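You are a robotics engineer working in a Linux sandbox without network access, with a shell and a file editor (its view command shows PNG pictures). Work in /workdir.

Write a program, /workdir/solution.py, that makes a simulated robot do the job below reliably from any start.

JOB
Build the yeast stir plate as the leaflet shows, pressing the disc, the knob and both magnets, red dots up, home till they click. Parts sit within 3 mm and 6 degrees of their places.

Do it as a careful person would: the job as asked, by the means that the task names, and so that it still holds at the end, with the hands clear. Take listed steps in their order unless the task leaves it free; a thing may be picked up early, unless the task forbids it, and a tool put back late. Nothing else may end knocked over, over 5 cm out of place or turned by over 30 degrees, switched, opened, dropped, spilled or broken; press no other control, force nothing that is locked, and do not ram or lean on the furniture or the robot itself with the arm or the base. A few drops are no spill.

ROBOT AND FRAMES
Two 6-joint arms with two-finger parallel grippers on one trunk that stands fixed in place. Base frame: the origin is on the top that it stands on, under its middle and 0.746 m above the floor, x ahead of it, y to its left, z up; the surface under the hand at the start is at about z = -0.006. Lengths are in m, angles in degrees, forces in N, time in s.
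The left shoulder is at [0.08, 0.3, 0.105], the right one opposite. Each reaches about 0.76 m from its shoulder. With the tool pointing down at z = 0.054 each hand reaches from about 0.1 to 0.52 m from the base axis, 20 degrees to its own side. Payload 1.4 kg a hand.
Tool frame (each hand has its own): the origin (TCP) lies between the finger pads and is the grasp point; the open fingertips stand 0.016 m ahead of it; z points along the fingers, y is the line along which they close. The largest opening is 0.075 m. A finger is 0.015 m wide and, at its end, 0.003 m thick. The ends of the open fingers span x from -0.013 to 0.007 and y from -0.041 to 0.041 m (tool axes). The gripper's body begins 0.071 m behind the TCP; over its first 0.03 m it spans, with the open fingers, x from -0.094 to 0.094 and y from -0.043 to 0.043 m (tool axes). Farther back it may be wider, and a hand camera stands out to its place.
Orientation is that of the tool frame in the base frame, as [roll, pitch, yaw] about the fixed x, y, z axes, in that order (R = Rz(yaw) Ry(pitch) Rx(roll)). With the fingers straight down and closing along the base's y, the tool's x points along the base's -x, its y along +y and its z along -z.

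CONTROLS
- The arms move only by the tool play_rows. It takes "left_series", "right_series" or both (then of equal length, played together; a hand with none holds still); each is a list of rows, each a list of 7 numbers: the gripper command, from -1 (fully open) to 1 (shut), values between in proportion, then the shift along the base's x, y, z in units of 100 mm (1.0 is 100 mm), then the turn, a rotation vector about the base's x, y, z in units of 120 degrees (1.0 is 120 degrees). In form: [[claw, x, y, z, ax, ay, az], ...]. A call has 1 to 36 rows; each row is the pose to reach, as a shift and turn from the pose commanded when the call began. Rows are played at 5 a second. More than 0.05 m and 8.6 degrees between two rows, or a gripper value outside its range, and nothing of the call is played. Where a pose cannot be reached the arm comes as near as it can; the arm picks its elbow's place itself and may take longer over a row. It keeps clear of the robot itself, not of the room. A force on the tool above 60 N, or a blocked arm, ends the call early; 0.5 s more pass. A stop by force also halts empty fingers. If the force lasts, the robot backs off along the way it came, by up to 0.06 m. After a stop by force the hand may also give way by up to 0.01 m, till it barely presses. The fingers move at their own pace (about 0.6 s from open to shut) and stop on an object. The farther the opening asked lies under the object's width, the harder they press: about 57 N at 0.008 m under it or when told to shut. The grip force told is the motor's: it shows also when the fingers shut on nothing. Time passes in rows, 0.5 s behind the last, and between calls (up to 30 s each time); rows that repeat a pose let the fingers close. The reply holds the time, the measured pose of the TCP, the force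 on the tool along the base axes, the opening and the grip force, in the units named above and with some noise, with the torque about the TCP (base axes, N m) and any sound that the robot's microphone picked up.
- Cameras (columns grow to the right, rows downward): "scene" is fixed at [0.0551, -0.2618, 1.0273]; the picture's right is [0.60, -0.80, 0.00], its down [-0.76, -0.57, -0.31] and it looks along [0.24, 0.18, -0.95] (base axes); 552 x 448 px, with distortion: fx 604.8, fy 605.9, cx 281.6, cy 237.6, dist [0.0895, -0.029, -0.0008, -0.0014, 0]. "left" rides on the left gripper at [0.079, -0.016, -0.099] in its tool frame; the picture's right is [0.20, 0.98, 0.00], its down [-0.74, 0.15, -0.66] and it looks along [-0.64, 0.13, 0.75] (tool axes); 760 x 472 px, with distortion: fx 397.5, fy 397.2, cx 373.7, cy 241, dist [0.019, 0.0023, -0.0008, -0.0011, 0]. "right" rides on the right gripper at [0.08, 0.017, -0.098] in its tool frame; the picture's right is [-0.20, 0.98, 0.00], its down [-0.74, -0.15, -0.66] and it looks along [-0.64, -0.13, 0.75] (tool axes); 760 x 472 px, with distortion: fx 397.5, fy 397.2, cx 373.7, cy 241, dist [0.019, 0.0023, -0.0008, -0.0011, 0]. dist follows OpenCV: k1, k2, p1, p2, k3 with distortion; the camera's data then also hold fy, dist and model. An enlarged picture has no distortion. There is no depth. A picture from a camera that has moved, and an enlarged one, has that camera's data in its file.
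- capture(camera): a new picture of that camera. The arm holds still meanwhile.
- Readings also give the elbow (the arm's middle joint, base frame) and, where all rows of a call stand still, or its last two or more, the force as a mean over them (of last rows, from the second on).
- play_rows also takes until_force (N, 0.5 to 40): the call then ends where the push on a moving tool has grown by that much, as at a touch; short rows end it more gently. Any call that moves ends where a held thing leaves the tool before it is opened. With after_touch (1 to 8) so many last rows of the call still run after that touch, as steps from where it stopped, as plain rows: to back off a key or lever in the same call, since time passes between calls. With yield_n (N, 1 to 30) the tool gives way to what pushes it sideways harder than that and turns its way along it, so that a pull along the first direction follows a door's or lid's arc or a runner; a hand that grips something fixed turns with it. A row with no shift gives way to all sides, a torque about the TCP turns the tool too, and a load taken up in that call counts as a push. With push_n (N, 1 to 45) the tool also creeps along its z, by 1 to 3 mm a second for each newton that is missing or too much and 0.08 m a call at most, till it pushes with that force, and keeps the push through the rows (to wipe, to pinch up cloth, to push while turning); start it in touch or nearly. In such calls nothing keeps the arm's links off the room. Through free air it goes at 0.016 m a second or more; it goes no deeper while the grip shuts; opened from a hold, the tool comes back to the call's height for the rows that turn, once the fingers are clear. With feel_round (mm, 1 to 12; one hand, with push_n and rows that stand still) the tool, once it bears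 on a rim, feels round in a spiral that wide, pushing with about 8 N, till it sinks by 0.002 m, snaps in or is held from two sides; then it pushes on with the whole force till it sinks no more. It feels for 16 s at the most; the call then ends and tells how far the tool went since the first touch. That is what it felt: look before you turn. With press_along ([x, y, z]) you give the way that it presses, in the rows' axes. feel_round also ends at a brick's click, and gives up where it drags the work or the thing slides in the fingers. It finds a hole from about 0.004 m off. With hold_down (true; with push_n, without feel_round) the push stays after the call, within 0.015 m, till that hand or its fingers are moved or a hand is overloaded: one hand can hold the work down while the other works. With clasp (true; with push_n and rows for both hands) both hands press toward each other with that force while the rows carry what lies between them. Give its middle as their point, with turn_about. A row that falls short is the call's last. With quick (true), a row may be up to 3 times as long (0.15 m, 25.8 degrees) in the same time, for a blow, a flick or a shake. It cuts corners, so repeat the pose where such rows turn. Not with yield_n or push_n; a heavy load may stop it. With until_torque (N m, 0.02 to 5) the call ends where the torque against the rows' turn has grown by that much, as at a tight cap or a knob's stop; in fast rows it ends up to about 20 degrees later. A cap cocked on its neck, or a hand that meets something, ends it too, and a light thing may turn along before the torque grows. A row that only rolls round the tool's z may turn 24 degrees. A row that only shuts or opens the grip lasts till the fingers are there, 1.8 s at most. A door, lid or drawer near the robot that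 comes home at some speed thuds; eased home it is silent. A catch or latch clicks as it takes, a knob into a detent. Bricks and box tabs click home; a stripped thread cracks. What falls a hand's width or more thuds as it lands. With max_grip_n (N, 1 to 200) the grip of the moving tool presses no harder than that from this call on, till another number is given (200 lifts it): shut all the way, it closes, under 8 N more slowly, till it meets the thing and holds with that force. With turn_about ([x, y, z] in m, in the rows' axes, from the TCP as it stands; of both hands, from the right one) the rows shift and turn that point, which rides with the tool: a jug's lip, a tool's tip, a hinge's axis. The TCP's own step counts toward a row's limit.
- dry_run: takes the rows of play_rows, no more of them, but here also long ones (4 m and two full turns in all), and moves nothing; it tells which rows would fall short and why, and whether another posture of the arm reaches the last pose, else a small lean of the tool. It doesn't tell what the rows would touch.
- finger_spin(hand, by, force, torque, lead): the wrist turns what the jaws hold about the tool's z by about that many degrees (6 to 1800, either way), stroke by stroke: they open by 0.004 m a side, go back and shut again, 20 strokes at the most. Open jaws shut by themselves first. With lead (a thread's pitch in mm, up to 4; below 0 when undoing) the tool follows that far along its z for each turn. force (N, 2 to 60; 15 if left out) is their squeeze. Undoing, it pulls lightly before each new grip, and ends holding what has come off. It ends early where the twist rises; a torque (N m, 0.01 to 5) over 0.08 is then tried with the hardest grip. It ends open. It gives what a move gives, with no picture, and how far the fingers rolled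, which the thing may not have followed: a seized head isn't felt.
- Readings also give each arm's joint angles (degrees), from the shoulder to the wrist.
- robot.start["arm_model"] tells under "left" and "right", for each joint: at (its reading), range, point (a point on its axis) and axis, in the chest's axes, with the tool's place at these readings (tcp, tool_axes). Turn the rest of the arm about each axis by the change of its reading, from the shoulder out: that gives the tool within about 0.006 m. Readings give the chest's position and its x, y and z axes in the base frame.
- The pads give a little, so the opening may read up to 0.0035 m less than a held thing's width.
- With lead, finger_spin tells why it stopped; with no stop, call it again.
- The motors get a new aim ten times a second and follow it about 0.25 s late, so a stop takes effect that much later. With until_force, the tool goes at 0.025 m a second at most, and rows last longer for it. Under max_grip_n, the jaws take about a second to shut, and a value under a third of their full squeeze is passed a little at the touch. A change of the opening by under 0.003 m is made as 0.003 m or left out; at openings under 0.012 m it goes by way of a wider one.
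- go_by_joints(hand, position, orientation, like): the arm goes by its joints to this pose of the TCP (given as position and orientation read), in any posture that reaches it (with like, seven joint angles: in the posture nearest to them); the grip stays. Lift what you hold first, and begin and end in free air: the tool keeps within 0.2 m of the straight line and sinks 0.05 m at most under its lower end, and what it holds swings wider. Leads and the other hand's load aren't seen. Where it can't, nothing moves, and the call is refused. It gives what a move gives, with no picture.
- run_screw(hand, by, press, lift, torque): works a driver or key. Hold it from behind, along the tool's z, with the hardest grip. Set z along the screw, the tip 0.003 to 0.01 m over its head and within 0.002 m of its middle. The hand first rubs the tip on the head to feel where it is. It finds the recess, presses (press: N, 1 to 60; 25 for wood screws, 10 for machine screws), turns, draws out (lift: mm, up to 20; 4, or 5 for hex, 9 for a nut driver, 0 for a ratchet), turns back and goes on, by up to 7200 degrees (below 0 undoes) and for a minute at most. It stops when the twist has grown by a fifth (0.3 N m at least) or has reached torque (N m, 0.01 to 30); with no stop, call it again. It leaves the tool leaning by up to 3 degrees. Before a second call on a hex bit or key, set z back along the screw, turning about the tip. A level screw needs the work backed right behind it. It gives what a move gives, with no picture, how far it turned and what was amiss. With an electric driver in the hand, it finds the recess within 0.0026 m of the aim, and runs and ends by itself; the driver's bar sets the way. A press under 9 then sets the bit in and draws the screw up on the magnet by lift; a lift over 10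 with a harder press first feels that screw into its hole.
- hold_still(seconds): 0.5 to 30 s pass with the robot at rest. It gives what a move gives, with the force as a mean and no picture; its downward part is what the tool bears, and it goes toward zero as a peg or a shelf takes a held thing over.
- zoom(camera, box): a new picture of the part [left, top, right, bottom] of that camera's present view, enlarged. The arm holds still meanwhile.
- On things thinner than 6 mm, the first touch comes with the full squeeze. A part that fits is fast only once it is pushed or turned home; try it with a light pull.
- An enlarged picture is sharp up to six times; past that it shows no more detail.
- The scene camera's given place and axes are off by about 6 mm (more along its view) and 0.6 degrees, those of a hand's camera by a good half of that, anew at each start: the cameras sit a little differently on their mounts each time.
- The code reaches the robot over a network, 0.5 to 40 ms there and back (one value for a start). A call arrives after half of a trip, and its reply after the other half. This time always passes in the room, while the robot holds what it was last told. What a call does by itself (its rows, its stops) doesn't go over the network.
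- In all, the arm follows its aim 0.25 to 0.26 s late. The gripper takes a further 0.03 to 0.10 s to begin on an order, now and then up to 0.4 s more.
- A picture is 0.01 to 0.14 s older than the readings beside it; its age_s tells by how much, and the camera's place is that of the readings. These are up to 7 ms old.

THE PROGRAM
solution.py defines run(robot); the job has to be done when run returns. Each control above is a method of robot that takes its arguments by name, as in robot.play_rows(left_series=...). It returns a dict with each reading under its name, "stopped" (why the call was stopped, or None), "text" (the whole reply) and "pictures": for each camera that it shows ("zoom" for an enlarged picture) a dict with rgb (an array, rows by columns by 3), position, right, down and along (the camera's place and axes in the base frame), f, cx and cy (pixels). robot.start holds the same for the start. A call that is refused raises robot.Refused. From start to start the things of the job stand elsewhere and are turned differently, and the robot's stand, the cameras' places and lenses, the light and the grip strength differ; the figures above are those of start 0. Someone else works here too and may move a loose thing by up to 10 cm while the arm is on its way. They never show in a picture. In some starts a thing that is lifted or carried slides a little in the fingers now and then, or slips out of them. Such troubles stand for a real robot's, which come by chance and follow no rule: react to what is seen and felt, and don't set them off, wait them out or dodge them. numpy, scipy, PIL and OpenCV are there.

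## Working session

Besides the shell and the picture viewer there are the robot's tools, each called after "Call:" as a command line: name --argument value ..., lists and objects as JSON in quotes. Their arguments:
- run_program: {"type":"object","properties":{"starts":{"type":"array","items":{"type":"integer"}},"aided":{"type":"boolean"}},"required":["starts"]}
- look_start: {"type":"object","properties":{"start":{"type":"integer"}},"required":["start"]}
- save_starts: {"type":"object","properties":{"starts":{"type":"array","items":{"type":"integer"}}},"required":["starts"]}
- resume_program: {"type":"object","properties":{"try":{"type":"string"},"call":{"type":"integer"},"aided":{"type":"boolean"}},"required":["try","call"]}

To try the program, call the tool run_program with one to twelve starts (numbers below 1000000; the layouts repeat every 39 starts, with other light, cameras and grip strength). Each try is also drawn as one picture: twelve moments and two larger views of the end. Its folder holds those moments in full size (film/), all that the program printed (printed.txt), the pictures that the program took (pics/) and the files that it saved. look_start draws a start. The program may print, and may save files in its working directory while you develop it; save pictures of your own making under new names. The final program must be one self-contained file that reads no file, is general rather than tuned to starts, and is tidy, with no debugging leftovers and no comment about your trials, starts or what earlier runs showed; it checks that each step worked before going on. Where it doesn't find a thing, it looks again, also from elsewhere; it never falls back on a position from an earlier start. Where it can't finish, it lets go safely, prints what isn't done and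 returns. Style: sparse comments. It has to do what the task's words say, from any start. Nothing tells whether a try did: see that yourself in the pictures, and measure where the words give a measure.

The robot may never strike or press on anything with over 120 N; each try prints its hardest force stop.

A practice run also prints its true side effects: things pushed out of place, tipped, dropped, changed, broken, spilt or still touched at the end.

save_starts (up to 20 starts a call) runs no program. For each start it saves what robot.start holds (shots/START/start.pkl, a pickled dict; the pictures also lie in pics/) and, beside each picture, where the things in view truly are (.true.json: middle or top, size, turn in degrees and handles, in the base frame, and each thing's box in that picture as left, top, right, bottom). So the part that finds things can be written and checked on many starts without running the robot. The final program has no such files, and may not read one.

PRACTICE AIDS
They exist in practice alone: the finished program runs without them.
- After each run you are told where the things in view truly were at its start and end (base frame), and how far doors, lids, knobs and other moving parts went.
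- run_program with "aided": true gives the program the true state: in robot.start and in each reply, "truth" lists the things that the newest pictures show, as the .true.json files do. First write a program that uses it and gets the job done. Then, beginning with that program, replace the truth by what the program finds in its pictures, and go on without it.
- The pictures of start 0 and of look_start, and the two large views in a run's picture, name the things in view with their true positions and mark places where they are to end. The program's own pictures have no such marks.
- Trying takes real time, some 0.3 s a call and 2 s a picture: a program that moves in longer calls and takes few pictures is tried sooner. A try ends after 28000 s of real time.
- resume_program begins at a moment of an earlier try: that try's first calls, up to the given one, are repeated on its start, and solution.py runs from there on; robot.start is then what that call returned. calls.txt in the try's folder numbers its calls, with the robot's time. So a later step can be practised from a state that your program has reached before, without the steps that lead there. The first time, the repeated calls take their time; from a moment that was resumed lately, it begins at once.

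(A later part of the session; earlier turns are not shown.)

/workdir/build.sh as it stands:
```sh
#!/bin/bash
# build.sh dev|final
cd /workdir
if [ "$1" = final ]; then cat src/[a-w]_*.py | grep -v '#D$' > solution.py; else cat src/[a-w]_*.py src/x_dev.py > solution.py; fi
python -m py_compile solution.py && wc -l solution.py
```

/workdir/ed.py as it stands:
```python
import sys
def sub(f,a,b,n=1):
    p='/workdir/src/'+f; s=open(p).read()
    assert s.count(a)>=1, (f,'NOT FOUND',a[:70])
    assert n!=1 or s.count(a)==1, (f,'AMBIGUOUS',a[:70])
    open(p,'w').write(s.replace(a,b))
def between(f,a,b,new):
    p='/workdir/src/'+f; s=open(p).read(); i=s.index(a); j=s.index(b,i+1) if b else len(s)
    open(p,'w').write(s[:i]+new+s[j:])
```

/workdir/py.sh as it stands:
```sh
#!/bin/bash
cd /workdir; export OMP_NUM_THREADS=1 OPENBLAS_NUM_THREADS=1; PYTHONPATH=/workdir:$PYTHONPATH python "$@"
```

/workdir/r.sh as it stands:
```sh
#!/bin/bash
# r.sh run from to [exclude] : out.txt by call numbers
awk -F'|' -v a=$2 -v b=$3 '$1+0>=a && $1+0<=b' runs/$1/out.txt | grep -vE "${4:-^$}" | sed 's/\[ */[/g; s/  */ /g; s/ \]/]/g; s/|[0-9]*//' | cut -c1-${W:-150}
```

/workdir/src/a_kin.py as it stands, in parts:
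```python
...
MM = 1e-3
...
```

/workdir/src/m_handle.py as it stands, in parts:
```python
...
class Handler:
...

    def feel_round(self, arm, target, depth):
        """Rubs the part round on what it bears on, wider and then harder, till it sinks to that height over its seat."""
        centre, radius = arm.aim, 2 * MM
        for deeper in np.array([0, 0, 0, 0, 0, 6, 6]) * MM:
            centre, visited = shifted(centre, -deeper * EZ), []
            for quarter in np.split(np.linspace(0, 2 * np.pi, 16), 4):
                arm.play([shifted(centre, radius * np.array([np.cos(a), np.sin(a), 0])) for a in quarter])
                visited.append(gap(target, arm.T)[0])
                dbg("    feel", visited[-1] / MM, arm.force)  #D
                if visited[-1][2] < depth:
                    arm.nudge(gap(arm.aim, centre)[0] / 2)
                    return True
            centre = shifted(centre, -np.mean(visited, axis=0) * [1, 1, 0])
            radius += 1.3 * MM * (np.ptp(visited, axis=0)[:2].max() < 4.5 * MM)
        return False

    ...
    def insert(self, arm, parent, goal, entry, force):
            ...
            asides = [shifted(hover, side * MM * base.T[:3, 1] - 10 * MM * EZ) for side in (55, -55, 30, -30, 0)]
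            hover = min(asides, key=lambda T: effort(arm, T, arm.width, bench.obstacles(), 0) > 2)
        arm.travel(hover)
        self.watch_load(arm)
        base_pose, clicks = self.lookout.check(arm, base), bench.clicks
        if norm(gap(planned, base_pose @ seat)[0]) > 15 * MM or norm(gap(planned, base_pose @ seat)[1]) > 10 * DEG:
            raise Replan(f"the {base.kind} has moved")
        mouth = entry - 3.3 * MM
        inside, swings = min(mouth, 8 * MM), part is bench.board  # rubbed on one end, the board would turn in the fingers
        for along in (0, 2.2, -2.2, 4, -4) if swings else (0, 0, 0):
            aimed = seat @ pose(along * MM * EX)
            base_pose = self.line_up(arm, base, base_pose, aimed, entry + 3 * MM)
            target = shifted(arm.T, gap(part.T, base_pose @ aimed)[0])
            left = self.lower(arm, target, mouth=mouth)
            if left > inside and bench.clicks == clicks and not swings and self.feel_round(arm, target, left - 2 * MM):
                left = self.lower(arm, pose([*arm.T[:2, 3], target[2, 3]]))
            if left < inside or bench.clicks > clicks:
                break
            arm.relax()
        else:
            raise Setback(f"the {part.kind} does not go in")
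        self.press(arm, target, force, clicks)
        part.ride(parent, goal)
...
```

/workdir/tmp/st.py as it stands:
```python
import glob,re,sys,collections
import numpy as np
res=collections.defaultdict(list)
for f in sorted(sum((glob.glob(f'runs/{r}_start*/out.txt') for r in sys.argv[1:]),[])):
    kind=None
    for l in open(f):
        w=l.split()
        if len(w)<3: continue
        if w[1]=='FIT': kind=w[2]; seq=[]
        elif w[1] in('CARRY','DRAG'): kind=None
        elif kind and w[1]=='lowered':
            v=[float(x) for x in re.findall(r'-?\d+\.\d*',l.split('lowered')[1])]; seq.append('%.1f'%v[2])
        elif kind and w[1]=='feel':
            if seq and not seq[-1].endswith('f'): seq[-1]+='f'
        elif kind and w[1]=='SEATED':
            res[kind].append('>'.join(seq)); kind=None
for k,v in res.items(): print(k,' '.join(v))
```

```bash
cd /workdir && cat t.sh; W=130 ./r.sh 045_start160 50 260 "low |arrived|magnet f|register|state" | grep -v "fit f... \(top\|fan\|disc\|knob\|block\)" | head -130
```

```text
#!/bin/bash
# t.sh run : troubles only
for r in "$@"; do for d in runs/${r}_start*; do echo -n "== ${d#runs/} snaps $(grep -c 'heard: snap' $d/out.txt): "; grep -E "DROPPED|FALLEN|SETBACK|REPLAN|Error|END|TEXT" $d/out.txt | grep -v "heard: snap'\]" | sed 's/|[0-9]*//; s/  */ /g; s/is not where it was/?/; s/hand out of reach, approached as far as the arm can/OOR/; s/ the / /g; s/SETBACK/SB/; s/REPLAN/RP/' | cut -c1-${C:-90} | tr '\n' ';' | cut -c1-${N:-900}; done; done
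51 held f041 board 0.93 n104 [-0.06 0.4 -0.39] [0. -0.18 -0.08]
52 fit f042 case 0.78 n357 1.0
60 held f043 board 0.92 n103 [0.02 -0.08 0.14] [-0.01 -0.13 0.42]
60 fit f044 case 0.75 n210 [-0.86 0.41 0.21]
60 line [-1.05 0.41 -21.41] [-0.05 0.1 -0.09]
60 TRUTH board(3.1,46.1 z29.0 yaw-180 tilt0)
64 held f045 board 0.93 n104 [-0.03 -0.28 -0.06] [0.03 -0.04 -0.21]
64 fit f046 case 0.77 n207 [0.06 -0.61 0.24]
64 line [0.06 -0.23 -22.01] [-0.05 0.2 0.23]
64 TRUTH board(2.2,46.7 z29.0 yaw-180 tilt0)
74 lowered [-0.29 -0.59 17.66] [-2.3 -1.3 4.6]
79 held f047 board 0.89 n99 [0.04 0.31 0.] [-0.08 -0.08 -0.18]
79 fit f048 case 0.78 n225 [-0.5 1.15 -0.08]
79 line [-0.32 0.54 -22.92] [-0.04 0.05 0.38]
79 TRUTH board(-4.4,46.3 z30.0 yaw-180 tilt0)
89 lowered [0.12 0.15 18.29] [0. 1.2 5.9]
105 held f049 board 0.89 n99 [-0.05 -0.02 -0.14] [0.01 0.5 0.13]
105 fit f050 case 0.74 n205 [0.25 -0.85 -0.04]
105 line [0.92 -0.24 -21.69] [0.34 -0.49 -0.08]
105 TRUTH board(-1.8,48.2 z29.0 yaw-180 tilt0)
114 held f051 board 0.91 n101 [0.02 -0.01 0.07] [0.04 -0.27 0.06]
114 fit f052 case 0.76 n215 [0.4 -0.18 -0.07]
114 line [0.32 0.16 -22.21] [-0.05 -0.04 -0.]
114 TRUTH board(-1.5,46.8 z30.0 yaw-180 tilt0)
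124 lowered [-0.56 -0.48 18.16] [0.8 1.6 7.8]
131 held f053 board 0.91 n101 [-0.04 -0.4 0.09] [0.02 0.16 0.]
131 fit f054 case 0.77 n215 [-0.26 0.14 -0.04]
131 line [-0.67 0.43 -22.09] [0.28 -0.02 0.26]
131 TRUTH board(1.6,45.8 z30.0 yaw-180 tilt0)
144 held f055 board 0.92 n103 [0.06 0.37 0.19] [0.07 -0.33 0.06]
144 fit f056 case 0.76 n214 [0.15 0.56 0.08]
144 line [-0.29 0.15 -22.48] [-0.14 0.28 0.03]
144 TRUTH board(0.8,46.4 z30.0 yaw-180 tilt0)
153 lowered [0.58 0.34 18.28] [-0.4 -1.9 4.1]
160 held f057 board 0.85 n95 [0.03 -0.04 0.15] [-0.03 -0.17 0.07]
160 fit f058 case 0.75 n215 [-0.18 -0.03 -0.07]
160 line [-0.63 -0.15 -23.01] [-0.18 0.23 0.05]
160 TRUTH board(-3.0,46.5 z30.0 yaw-180 tilt0)
170 lowered [0.14 0.53 18.81] [-0.1 0.3 5.]
175 held f059 board 0.91 n100 [-0.03 0.06 -0.15] [-0.02 0.24 -0.35]
175 fit f060 case 0.77 n207 [0.11 -0.54 0.34]
175 line [-0.07 -0.41 -21.67] [0.09 0.03 0.32]
175 TRUTH board(2.8,47.5 z29.0 yaw-180 tilt0)
184 lowered [0.41 -0.41 18.04] [-2.4 -1.2 3.7]
194 held f061 board 0.91 n101 [-0. -0.02 0.] [-0.04 0.02 0.23]
194 fit f062 case 0.78 n222 [0.25 0.17 -0.03]
194 line [0.42 0.36 -21.87] [0.15 -0.15 -0.31]
194 TRUTH board(-5.2,46.9 z29.0 yaw-180 tilt0)
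203 lowered [0.07 0.43 18.41] [-0.5 -0.5 4.9]
204 SETBACK the board does not go in
216 fit f063 case 0.83 n474 1.0
216 FIT board right 1.812 11.485
218 held f071 board 0.92 n102 [-0.01 -0.14 0.06] [-0.03 0.2 0.3]
219 fit f072 case 0.80 n371 0.936
235 held f073 board 0.92 n103 [0.06 0.45 0.02] [0.05 -0.37 -0.35]
235 fit f074 case 0.76 n211 [-0.21 0.33 -0.1]
235 line [0.62 0.92 -21.73] [-0.11 -0.07 0.33]
235 TRUTH board(0.8,46.4 z28.9 yaw-180 tilt0)
238 held f075 board 0.90 n102 [-0. -0.03 0.02] [-0.01 0.05 0.07]
238 fit f076 case 0.77 n218 [-0.51 0.64 0.11]
238 line [-0.56 0.96 -22.4] [0.03 0.28 0.28]
238 TRUTH board(2.5,45.2 z28.9 yaw-180 tilt0)
245 held f077 board 0.88 n98 [-0.04 -0.11 -0.09] [-0.06 0.53 0.29]
245 fit f078 case 0.74 n208 [-0.05 -0.41 0.08]
245 line [-0.05 -0.1 -22.14] [0.6 -0.41 -0.28]
245 TRUTH board(2.2,46.6 z28.9 yaw-180 tilt0)
254 lowered [0.73 0.4 18.58] [-0.3 0.5 6.]
```

```bash
cd /workdir && sed -i 's/grep -v "heard: snap'"'"'\\]"/grep -v -e "heard: snap'"'"'\\]" -e "TEXT ..head pan"/' t.sh; W=130 ./r.sh 045_start160 254 330 "low |arrived|magnet f|register|state|held|fit f" | head -24;  W=130 ./r.sh 045_start160 114 153 "held|fit f"
```

```text
254 lowered [0.73 0.4 18.58] [-0.3 0.5 6.]
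263 line [-0.26 0.16 -21.48] [0.01 -0.04 0.44]
263 TRUTH board(-4.4,46.2 z27.9 yaw-180 tilt0)
271 lowered [0.55 0.03 18.91] [1. -0.5 5.2]
278 line [0.07 -0.5 -22.01] [-0.43 0.14 0.23]
278 TRUTH board(-0.9,47.6 z28.9 yaw-180 tilt0)
297 lowered [0.31 0.24 -1.05] [0.7 0.8 8.9]
300 released 6.0 0.054 [-2. 0.01 -13.73]
304 SEATED board [0. 0.1 0.52] [-0.25 0.3 -0.13] False
304 TRUTH board(-0.1,47.0 z6.2 yaw-180 tilt0)
304 FIT fan right 1.184 12.0
306 pick fan [-0.79 -1.18 -0.29] [-0. 0. -0.18]
309 pick fan [-1.27 -0.62 0.28] [-0. -0. -0.13]
323 width 57.1 58.047 [-0.29 -0.61 -1.03]
114 line [0.32 0.16 -22.21] [-0.05 -0.04 -0.]
114 TRUTH board(-1.5,46.8 z30.0 yaw-180 tilt0)
115 low [-0.6 0.64 21.42] 0.285 [-0.8 -0.6 -0.4]
116 low [1.33 1.06 21.03] 0.975 [-0.4 0.6 0.9]
117 low [-0.07 -0.68 19.4] 0.421 [1.2 0.9 0.4]
118 low [-0.51 -0.68 18.66] 0.769 [1.3 0.8 2.3]
119 low [-0.25 -0.88 18.55] 1.734 [-0.4 0.1 0.3]
120 low [-0.24 -0.88 18.54] 2.805 [-1.5 -0.7 0.4]
121 low [-0.25 -0.79 18.35] 3.691 [-1.2 -0.1 3.5]
122 low [-0.53 -0.49 18.34] 4.769 [-1.4 -1.6 5.]
123 low [-0.19 -0.58 18.09] 5.594 [-1.6 -1.3 5.5]
124 low [-0.56 -0.48 18.16] 6.748 [0.8 1.6 7.8]
124 lowered [-0.56 -0.48 18.16] [0.8 1.6 7.8]
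131 line [-0.67 0.43 -22.09] [0.28 -0.02 0.26]
131 TRUTH board(1.6,45.8 z30.0 yaw-180 tilt0)
144 line [-0.29 0.15 -22.48] [-0.14 0.28 0.03]
144 TRUTH board(0.8,46.4 z30.0 yaw-180 tilt0)
145 low [0.18 -0.46 21.29] 0.0 [0.5 0.8 0.2]
146 low [-0.41 -0.77 19.69] 0.0 [0.5 1.4 0.5]
147 low [0.06 -0.57 19.66] 1.044 [-0.8 0.4 1.4]
148 low [0.58 0.65 19.53] 1.998 [-2. -3.7 -0.3]
149 low [0.3 0.64 18.56] 2.113 [-1.8 -1.3 -0.7]
150 low [0.3 0.64 18.46] 3.093 [-1.4 -1.5 2.7]
151 low [0.58 0.34 18.46] 4.174 [-0.2 1.5 2.7]
152 low [0.3 0.74 18.46] 5.252 [1.1 0.1 4.2]
153 low [0.58 0.34 18.28] 6.147 [-0.4 -1.9 4.1]
153 lowered [0.58 0.34 18.28] [-0.4 -1.9 4.1]
```

```bash
cd /workdir && ls runs/045_start160/pics | grep zoom.png | tr '\n' ' ' | cut -c1-900
```

```text
008_zoom.png 009_zoom.png 010_zoom.png 011_zoom.png 012_zoom.png 013_zoom.png 014_zoom.png 015_zoom.png 016_zoom.png 031_zoom.png 046_zoom.png 048_zoom.png 052_zoom.png 058_zoom.png 063_zoom.png 064_zoom.png 073_zoom.png 077_zoom.png 094_zoom.png 124_zoom.png 134_zoom.png 153_zoom.png 167_zoom.png 184_zoom.png 201_zoom.png 221_zoom.png 237_zoom.png 238_zoom.png 239_zoom.png 240_zoom.png 241_zoom.png 242_zoom.png 243_zoom.png 244_zoom.png 245_zoom.png 247_zoom.png 248_zoom.png 265_zoom.png 268_zoom.png 276_zoom.png 295_zoom.png 311_zoom.png 338_zoom.png 339_zoom.png 341_zoom.png 344_zoom.png 360_zoom.png 364_zoom.png 365_zoom.png 371_zoom.png 376_zoom.png 402_zoom.png 403_zoom.png 405_zoom.png 409_zoom.png 425_zoom.png 430_zoom.png 431_zoom.png 437_zoom.png 449_zoom.png 457_zoom.png 459_zoom.png 478_zoom.png 479_zoom.png 481_zoom.png 483_zoom.png 486_zoom.png 497_zoom.png 501_zoom.png 515
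```

```bash
cd /workdir && for r in 030 031 032 033 034 035 036 037 039 040 043; do python tmp/st.py $r | grep "^board"; done; for f in runs/03[0-9]_start*/out.txt runs/04[0-4]_start*/out.txt; do awk -v f=$f '/ FIT /{k=$3} k=="board" && / feel /{n++} k=="board" && / lowered /{if(n) print f, n, $0; n=0}' $f; done | cut -c1-120
```

```text
board -0.2 -0.1 18.4f>-0.7 1.8
board -0.1 -1.1 -1.0 20.7f>1.5 -0.4 -0.5
board -0.1 0.4 -1.5 18.8f>-0.9 -0.3 0.0 19.9f>-1.1 -1.1 -0.4
board 0.6 -0.3 -0.6 -0.8 0.2 -1.4 0.1 -1.2 -1.4
board 0.2 -0.1 -0.1 -0.5 -0.9 1.2 -1.7 -0.7
board -0.8 -0.9 0.0 -0.4 -1.0 -1.1
board -0.2 1.8 -0.3 -0.5 -0.7 -0.7 18.8f>-1.9 0.0 0.4 0.1
board 0.0 0.2 -1.3 -0.9 -0.3 -0.3 -1.1 -1.9 -0.2 -0.9
board 17.8f>-0.8 -0.6 -1.1 -0.7 -0.3 20.4f>1.2 -0.5 -0.1 17.3f>-1.2 19.7f>-0.1 -2.3 -0.3
board 0.6 -0.7 -0.3 -0.6 -1.4 -0.5 -0.8
runs/030_start6/out.txt 16 111|142   lowered [-0.11 -0.03 -0.68] [4.  0.8 7.6]
runs/031_start4/out.txt 16 103|129   lowered [ 0.1  -0.04  1.47] [1.3 1.6 8.6]
runs/032_start14/out.txt 16 116|138   lowered [ 0.7   0.15 -0.9 ] [1.3 2.2 7.5]
runs/032_start17/out.txt 11 106|136   lowered [ 0.79  0.12 -1.12] [0.8 0.  7.3]
runs/034_start44/out.txt 16 106|123   lowered [ 0.97  0.46 19.66] [-2.3 -0.9  5.7]
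runs/034_start44/out.txt 16 138|156   lowered [ 0.18  0.73 19.44] [-1.7 -2.1  6.1]
runs/034_start44/out.txt 16 192|211   lowered [ 0.01 -0.35  1.19] [-0.7 -0.6  6.2]
runs/037_start50/out.txt 3 103|118   lowered [-0.4  -0.27 -1.89] [ 1.6 -5.7  7.5]
runs/040_start43/out.txt 16 98|118   lowered [ 0.71  0.72 -0.75] [1.2 1.  7.9]
runs/040_start83/out.txt 24 118|138   lowered [-0.26  0.11  1.22] [-2.  -2.3  6.4]
runs/040_start87/out.txt 2 126|158   lowered [ 0.    0.61 -1.17] [3.1 0.2 5.8]
runs/040_start88/out.txt 14 89|126   lowered [-0.37  0.06 -0.13] [1.1 0.6 5.1]
runs/040_start89/out.txt 24 133|150   lowered [ 0.14  0.34 18.42] [-0.8 -0.3  3.1]
runs/040_start89/out.txt 24 176|196   lowered [-0.   -0.28 18.7 ] [ 1.9 -4.5  5.8]
runs/040_start89/out.txt 24 232|259   lowered [-0.17  0.33 18.14] [-0.7  0.9  2.1]
runs/040_start89/out.txt 24 306|327   lowered [ 0.66  0.19 18.  ] [-2.8  4.4  2.5]
runs/040_start89/out.txt 24 350|373   lowered [ 0.2   0.36 18.27] [-1.4 -0.6  1.6]
runs/040_start89/out.txt 24 412|437   lowered [-0.33 -0.06 13.2 ] [-1.6  1.3  3.4]
runs/040_start89/out.txt 5 424|450   lowered [0.16 0.42 2.91] [ 2.7 -1.6  6.7]
runs/043_start121/out.txt 28 121|141   lowered [ 0.68  0.25 21.39] [-0.5 -1.8  4.1]
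runs/043_start121/out.txt 21 147|174   lowered [-0.09  0.31 18.96] [-0.4  0.2 14.1]
runs/043_start121/out.txt 28 220|246   lowered [ 0.46  0.17 21.44] [-0.8 -1.5  5.6]
runs/043_start121/out.txt 28 259|293   lowered [ 0.01  0.5  21.35] [-1.4 -2.1  3.6]
runs/043_start121/out.txt 28 299|340   lowered [ 0.67  0.23 21.57] [-0.5  1.6  5.2]
runs/043_start121/out.txt 28 359|404   lowered [ 0.61 -0.19 11.34] [1.5 2.8 2.8]
runs/043_start121/out.txt 28 437|478   lowered [-0.06  0.14 11.31] [1.  1.3 3.8]
runs/043_start121/out.txt 28 498|540   lowered [ 0.12  0.44 11.19] [-3.9 -4.5 -0.2]
runs/043_start121/out.txt 28 591|629   lowered [-0.1  -0.07 10.89] [-5.3 -5.3  0.7]
runs/043_start121/out.txt 28 650|690   lowered [ 0.47  0.41 11.13] [-1.8 -2.1  1.2]
runs/043_start121/out.txt 28 730|764   lowered [ 0.66 -0.19 11.4 ] [1.4 1.3 5.8]
runs/043_start121/out.txt 28 1068|1146   lowered [ 0.7  -0.82 13.16] [ 1.7 -1.7  6.2]
runs/044_start135/out.txt 27 129|159   lowered [-0.25  0.33 17.25] [-2.2 -1.4 14.1]
```

```bash
cd /workdir && cat > tmp/e1.py <<'EOF'
from ed import *
sub('m_handle.py','''        inside, swings = min(mouth, 8 * MM), part is bench.board  # rubbed on one end, the board would turn in the fingers
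        for along in (0, 2.2, -2.2, 4, -4) if swings else (0, 0, 0):''','''        inside, swings = min(mouth, 8 * MM), part is bench.board  # pushed hard on one end, it turns in the fingers
        for along in (0, 1.8, -1.8, 3.4, -3.4) if swings else (0, 0, 0):''')
sub('m_handle.py','''and not swings and self.feel_round(arm, target, left - 2 * MM):''','''and self.feel_round(arm, target, left - 2 * MM, swings):''')
sub('m_handle.py','''    def feel_round(self, arm, target, depth):''','''    def feel_round(self, arm, target, depth, lightly):''')
sub('m_handle.py','''np.array([0, 0, 0, 0, 0, 6, 6]) * MM:''','''np.array([0, 0, 0, 0] if lightly else [0, 0, 0, 0, 0, 6, 6]) * MM:''')
EOF
./py.sh tmp/e1.py; W=200 ./r.sh 045_start158 372 400 "low |magnet f|register|held"; echo; W=160 ./r.sh 045_start167 222 250 "low |register|held"
```

```text
373 released 18.0 0.201 [0.07 -0.22 -12.06]
376 fit f105 case 0.72 n765 1.0
377 SEATED magnet [-0.07 -0.14 0.31] [-0.06 0.08 0.] True
377 TRUTH magnet(14.9,1.3 z35.0 yaw-92 tilt0)
377 fit f106 magnet 0.98 n111 1.0
378 arrived left [-1.38 -3.47 -0.62] [0.04 -0.15 0.4]
379 fit f108 magnet 0.86 n99 [0.48 -0.11 -0.3] [-0.17 -0.02 0.43]
379 fit f109 magnet 0.83 n57 [0.33 -0.15 -0.14] [-0.07 -0.02 0.56]
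380 arrived left [1.75 1.84 1.84] [-0.13 0.09 0.19]
381 arrived right [1.27 -2.56 -3.36] [0.06 -0.06 -0.15]
382 fit f111 magnet 0.76 n59 [-0.51 -1.28 2.08] [-0.07 -0.02 -8.67]
382 transfer magnet 4 25 0.296
382 CARRY magnet left 1.939 [0.2 0.2 0.]
383 arrived right [1.45 -0.4 -0.42] [0.25 -0.28 0.25]
384 TEXT ["left hand out of reach, approached as far as the arm can: row 13 (row 13: the arm would meet the robot's body; short by 0.018 m and 0.0 degrees)"]
384 SETBACK the robot itself is in the way
387 arrived left [1.29 -0.42 -1.73] [0.13 -0.09 -0.13]
396 fit f112 case 0.79 n817 1.0
396 fit f113 top 0.98 n312 1.0
396 fit f114 block 0.88 n211 0.0
396 fit f115 knob 0.92 n136 1.0
396 state s=0.942 z=-2.5 case(-5,2,1) top(0,4,2) fan(-4,3,1) block(-9,7,1) board(-3,1,-178) disc(-4,3,2) knob(-0,9,0) magnet(-5,3,3) magnet(-11,0,1)
396 transfer magnet 2 25 0.289
396 CARRY magnet left 2.534 [0.2 0.19 0.]
397 arrived left [1.54 2.27 0.74] [-0.1 -0.24 0.06]
398 fit f118 magnet 0.83 n64 [0.34 0.04 0.38] [-0.2 -0.02 0.4]
398 fit f119 magnet 0.84 n96 [0.24 -0.14 0.91] [0.14 0.04 0.22]
398 fit f120 magnet 0.59 n46 [-0.09 0.03 -0.84] [-0.07 -0.02 -0.81]
398 pick magnet [-2.69 -1.33 1.13] [-0. 0. -0.25]

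222 press [-1.06 -0.76 -0.85] [-0.6 0.8 7.4] [-3.53 2.64 -24.09] [2.07 1.61 0.13]
225 released 13.81 -0.1 [0.59 -1.12 -10.28]
228 fit f067 case 0.68 n406 1.0
229 SEATED fan [0.18 -0.17 0.39] [-0.09 -0.06 -0.17] False
229 TRUTH fan(-0.0,-0.2 z9.8 yaw89 tilt0)
229 fit f068 fan 0.83 n214 0.659
229 FIT disc right 1.155 -0.0
230 arrived left [-0.01 0.19 0.31] [0.21 0.21 -0.45]
231 arrived right [-1.71 -0.37 0.53] [0.14 -0.15 -0.15]
232 fit f069 disc 0.21 n36 0.0
232 fit f070 disc 0.26 n42 0.0
233 fit f071 disc 0.18 n31 0.0
233 fit f072 disc 0.24 n41 0.0
234 fit f073 disc 0.16 n28 0.0
234 fit f074 disc 0.18 n31 0.0
234 fit f075 disc 0.93 n77 0.0
234 state s=1.020 z=-3.0 case(4,2,0) top(8,2,1) fan(4,1,1) block(2,3,0) board(5,-0,-179) disc?(-26,-80,0) knob(9,1,-0) magnet(5,3,1) magnet(3,6,-1)
234 SETBACK the disc is not where it was
237 arrived right [1.31 -0.01 -0.03] [-0.11 -0.09 0.53]
246 fit f076 case 0.81 n630 1.0
246 fit f077 top 0.95 n306 1.0
246 fit f078 block 0.84 n181 0.0
246 fit f079 disc 0.11 n19 0.0
246 fit f080 disc 0.14 n26 0.0
246 magnet f081 [0.29 0.01] k 1 0.94 rival 0.90 lying 0.94 up 0.26
246 magnet f082 [0.45 0.1] k 2 0.89 rival 0.84 lying 0.89 up 0.25
246 fit f083 disc 0.94 n170 1.0
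246 state s=1.020 z=-2.9 case(4,2,0) top(8,2,1) fan(4,1,1) block(2,3,1) board(5,-0,-179) disc(4,5,1) knob(9,1,0) magnet(3,2,1) magnet(3,5,-0)
246 FIT disc right 2.038 24.0
247 arrived right [-1.48 -0.93 1.59] [-0.12 -0.19 0.14]
248 fit f084 disc 0.99 n176 1.0
248 pick disc [0.38 -0.06 0.27] [-0. 0. -0.08]
```

```bash
cd /workdir && ./build.sh final && grep -n "dbg\|traceback\|DBG\|truth\|pickle\|open(" solution.py; awk '{ if (length($0) > 120) n++; if (length($0) > 130) m++; if (length($0)>mx) mx=length($0) } END {print n, m, mx}' solution.py; wc src/*.py; grep -n "#" solution.py | grep -v "^[0-9]*:# ---" | cut -c1-190
```

```text
2689 solution.py
40 5 136
   161    737   4981 src/a_kin.py
    43    252   1885 src/b_cam.py
   285   1486  10831 src/c_shapes.py
   161   1171   8780 src/d_fit.py
   138    790   6405 src/e_world.py
   107    729   5047 src/f_room.py
    83    470   4038 src/g_leaflet.py
   222   1354  10792 src/h_arm.py
   212   1633  11952 src/i_spot.py
   400   2501  22124 src/j_bench.py
   350   2551  19898 src/k_plan.py
   159    890   8131 src/l_look.py
   250   1763  14231 src/m_handle.py
   157    625   6675 src/n_job.py
    88    697   5319 src/x_dev.py
  2816  17649 141089 total
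107:JOINT_SPRINGS = np.array([80, 80, 80, 13, 13, 13])  # N m per radian
347:    for x, y in square(24):  # the fan's pins
353:    s.cone(0, -92.1, console, 40.5, 2.9, 2.9, step=1.5)  # the knob's shaft
445:        s.line((a * 28.1, -0.5, 0), (a * 28.1, 0.5, 0), 2.5, 0.35)  # seen edge-on, little else tells where it ends
1140:        for obstacle in obstacles:  # no more margin than both ends leave
1418:# colour and its height, radii of the coloured core and of a ring without it, share filled, turns to try, least score
1544:    # pictures
1602:    # getting to know the cameras
1639:    # finding things
1806:# G is the tool's pose in the thing's frame; wide is the opening on the way down
1810:# where a part belongs on its parent (mm), how many ways round it fits, and how far above that it starts to enter
1977:        if part is bench.top:  # it hides all of the case but a console beside the fingers
2482:        if part is bench.top:  # held aside at first, it leaves half of the case in sight
2491:        inside, swings = min(mouth, 8 * MM), part is bench.board  # pushed hard on one end, it turns in the fingers
```

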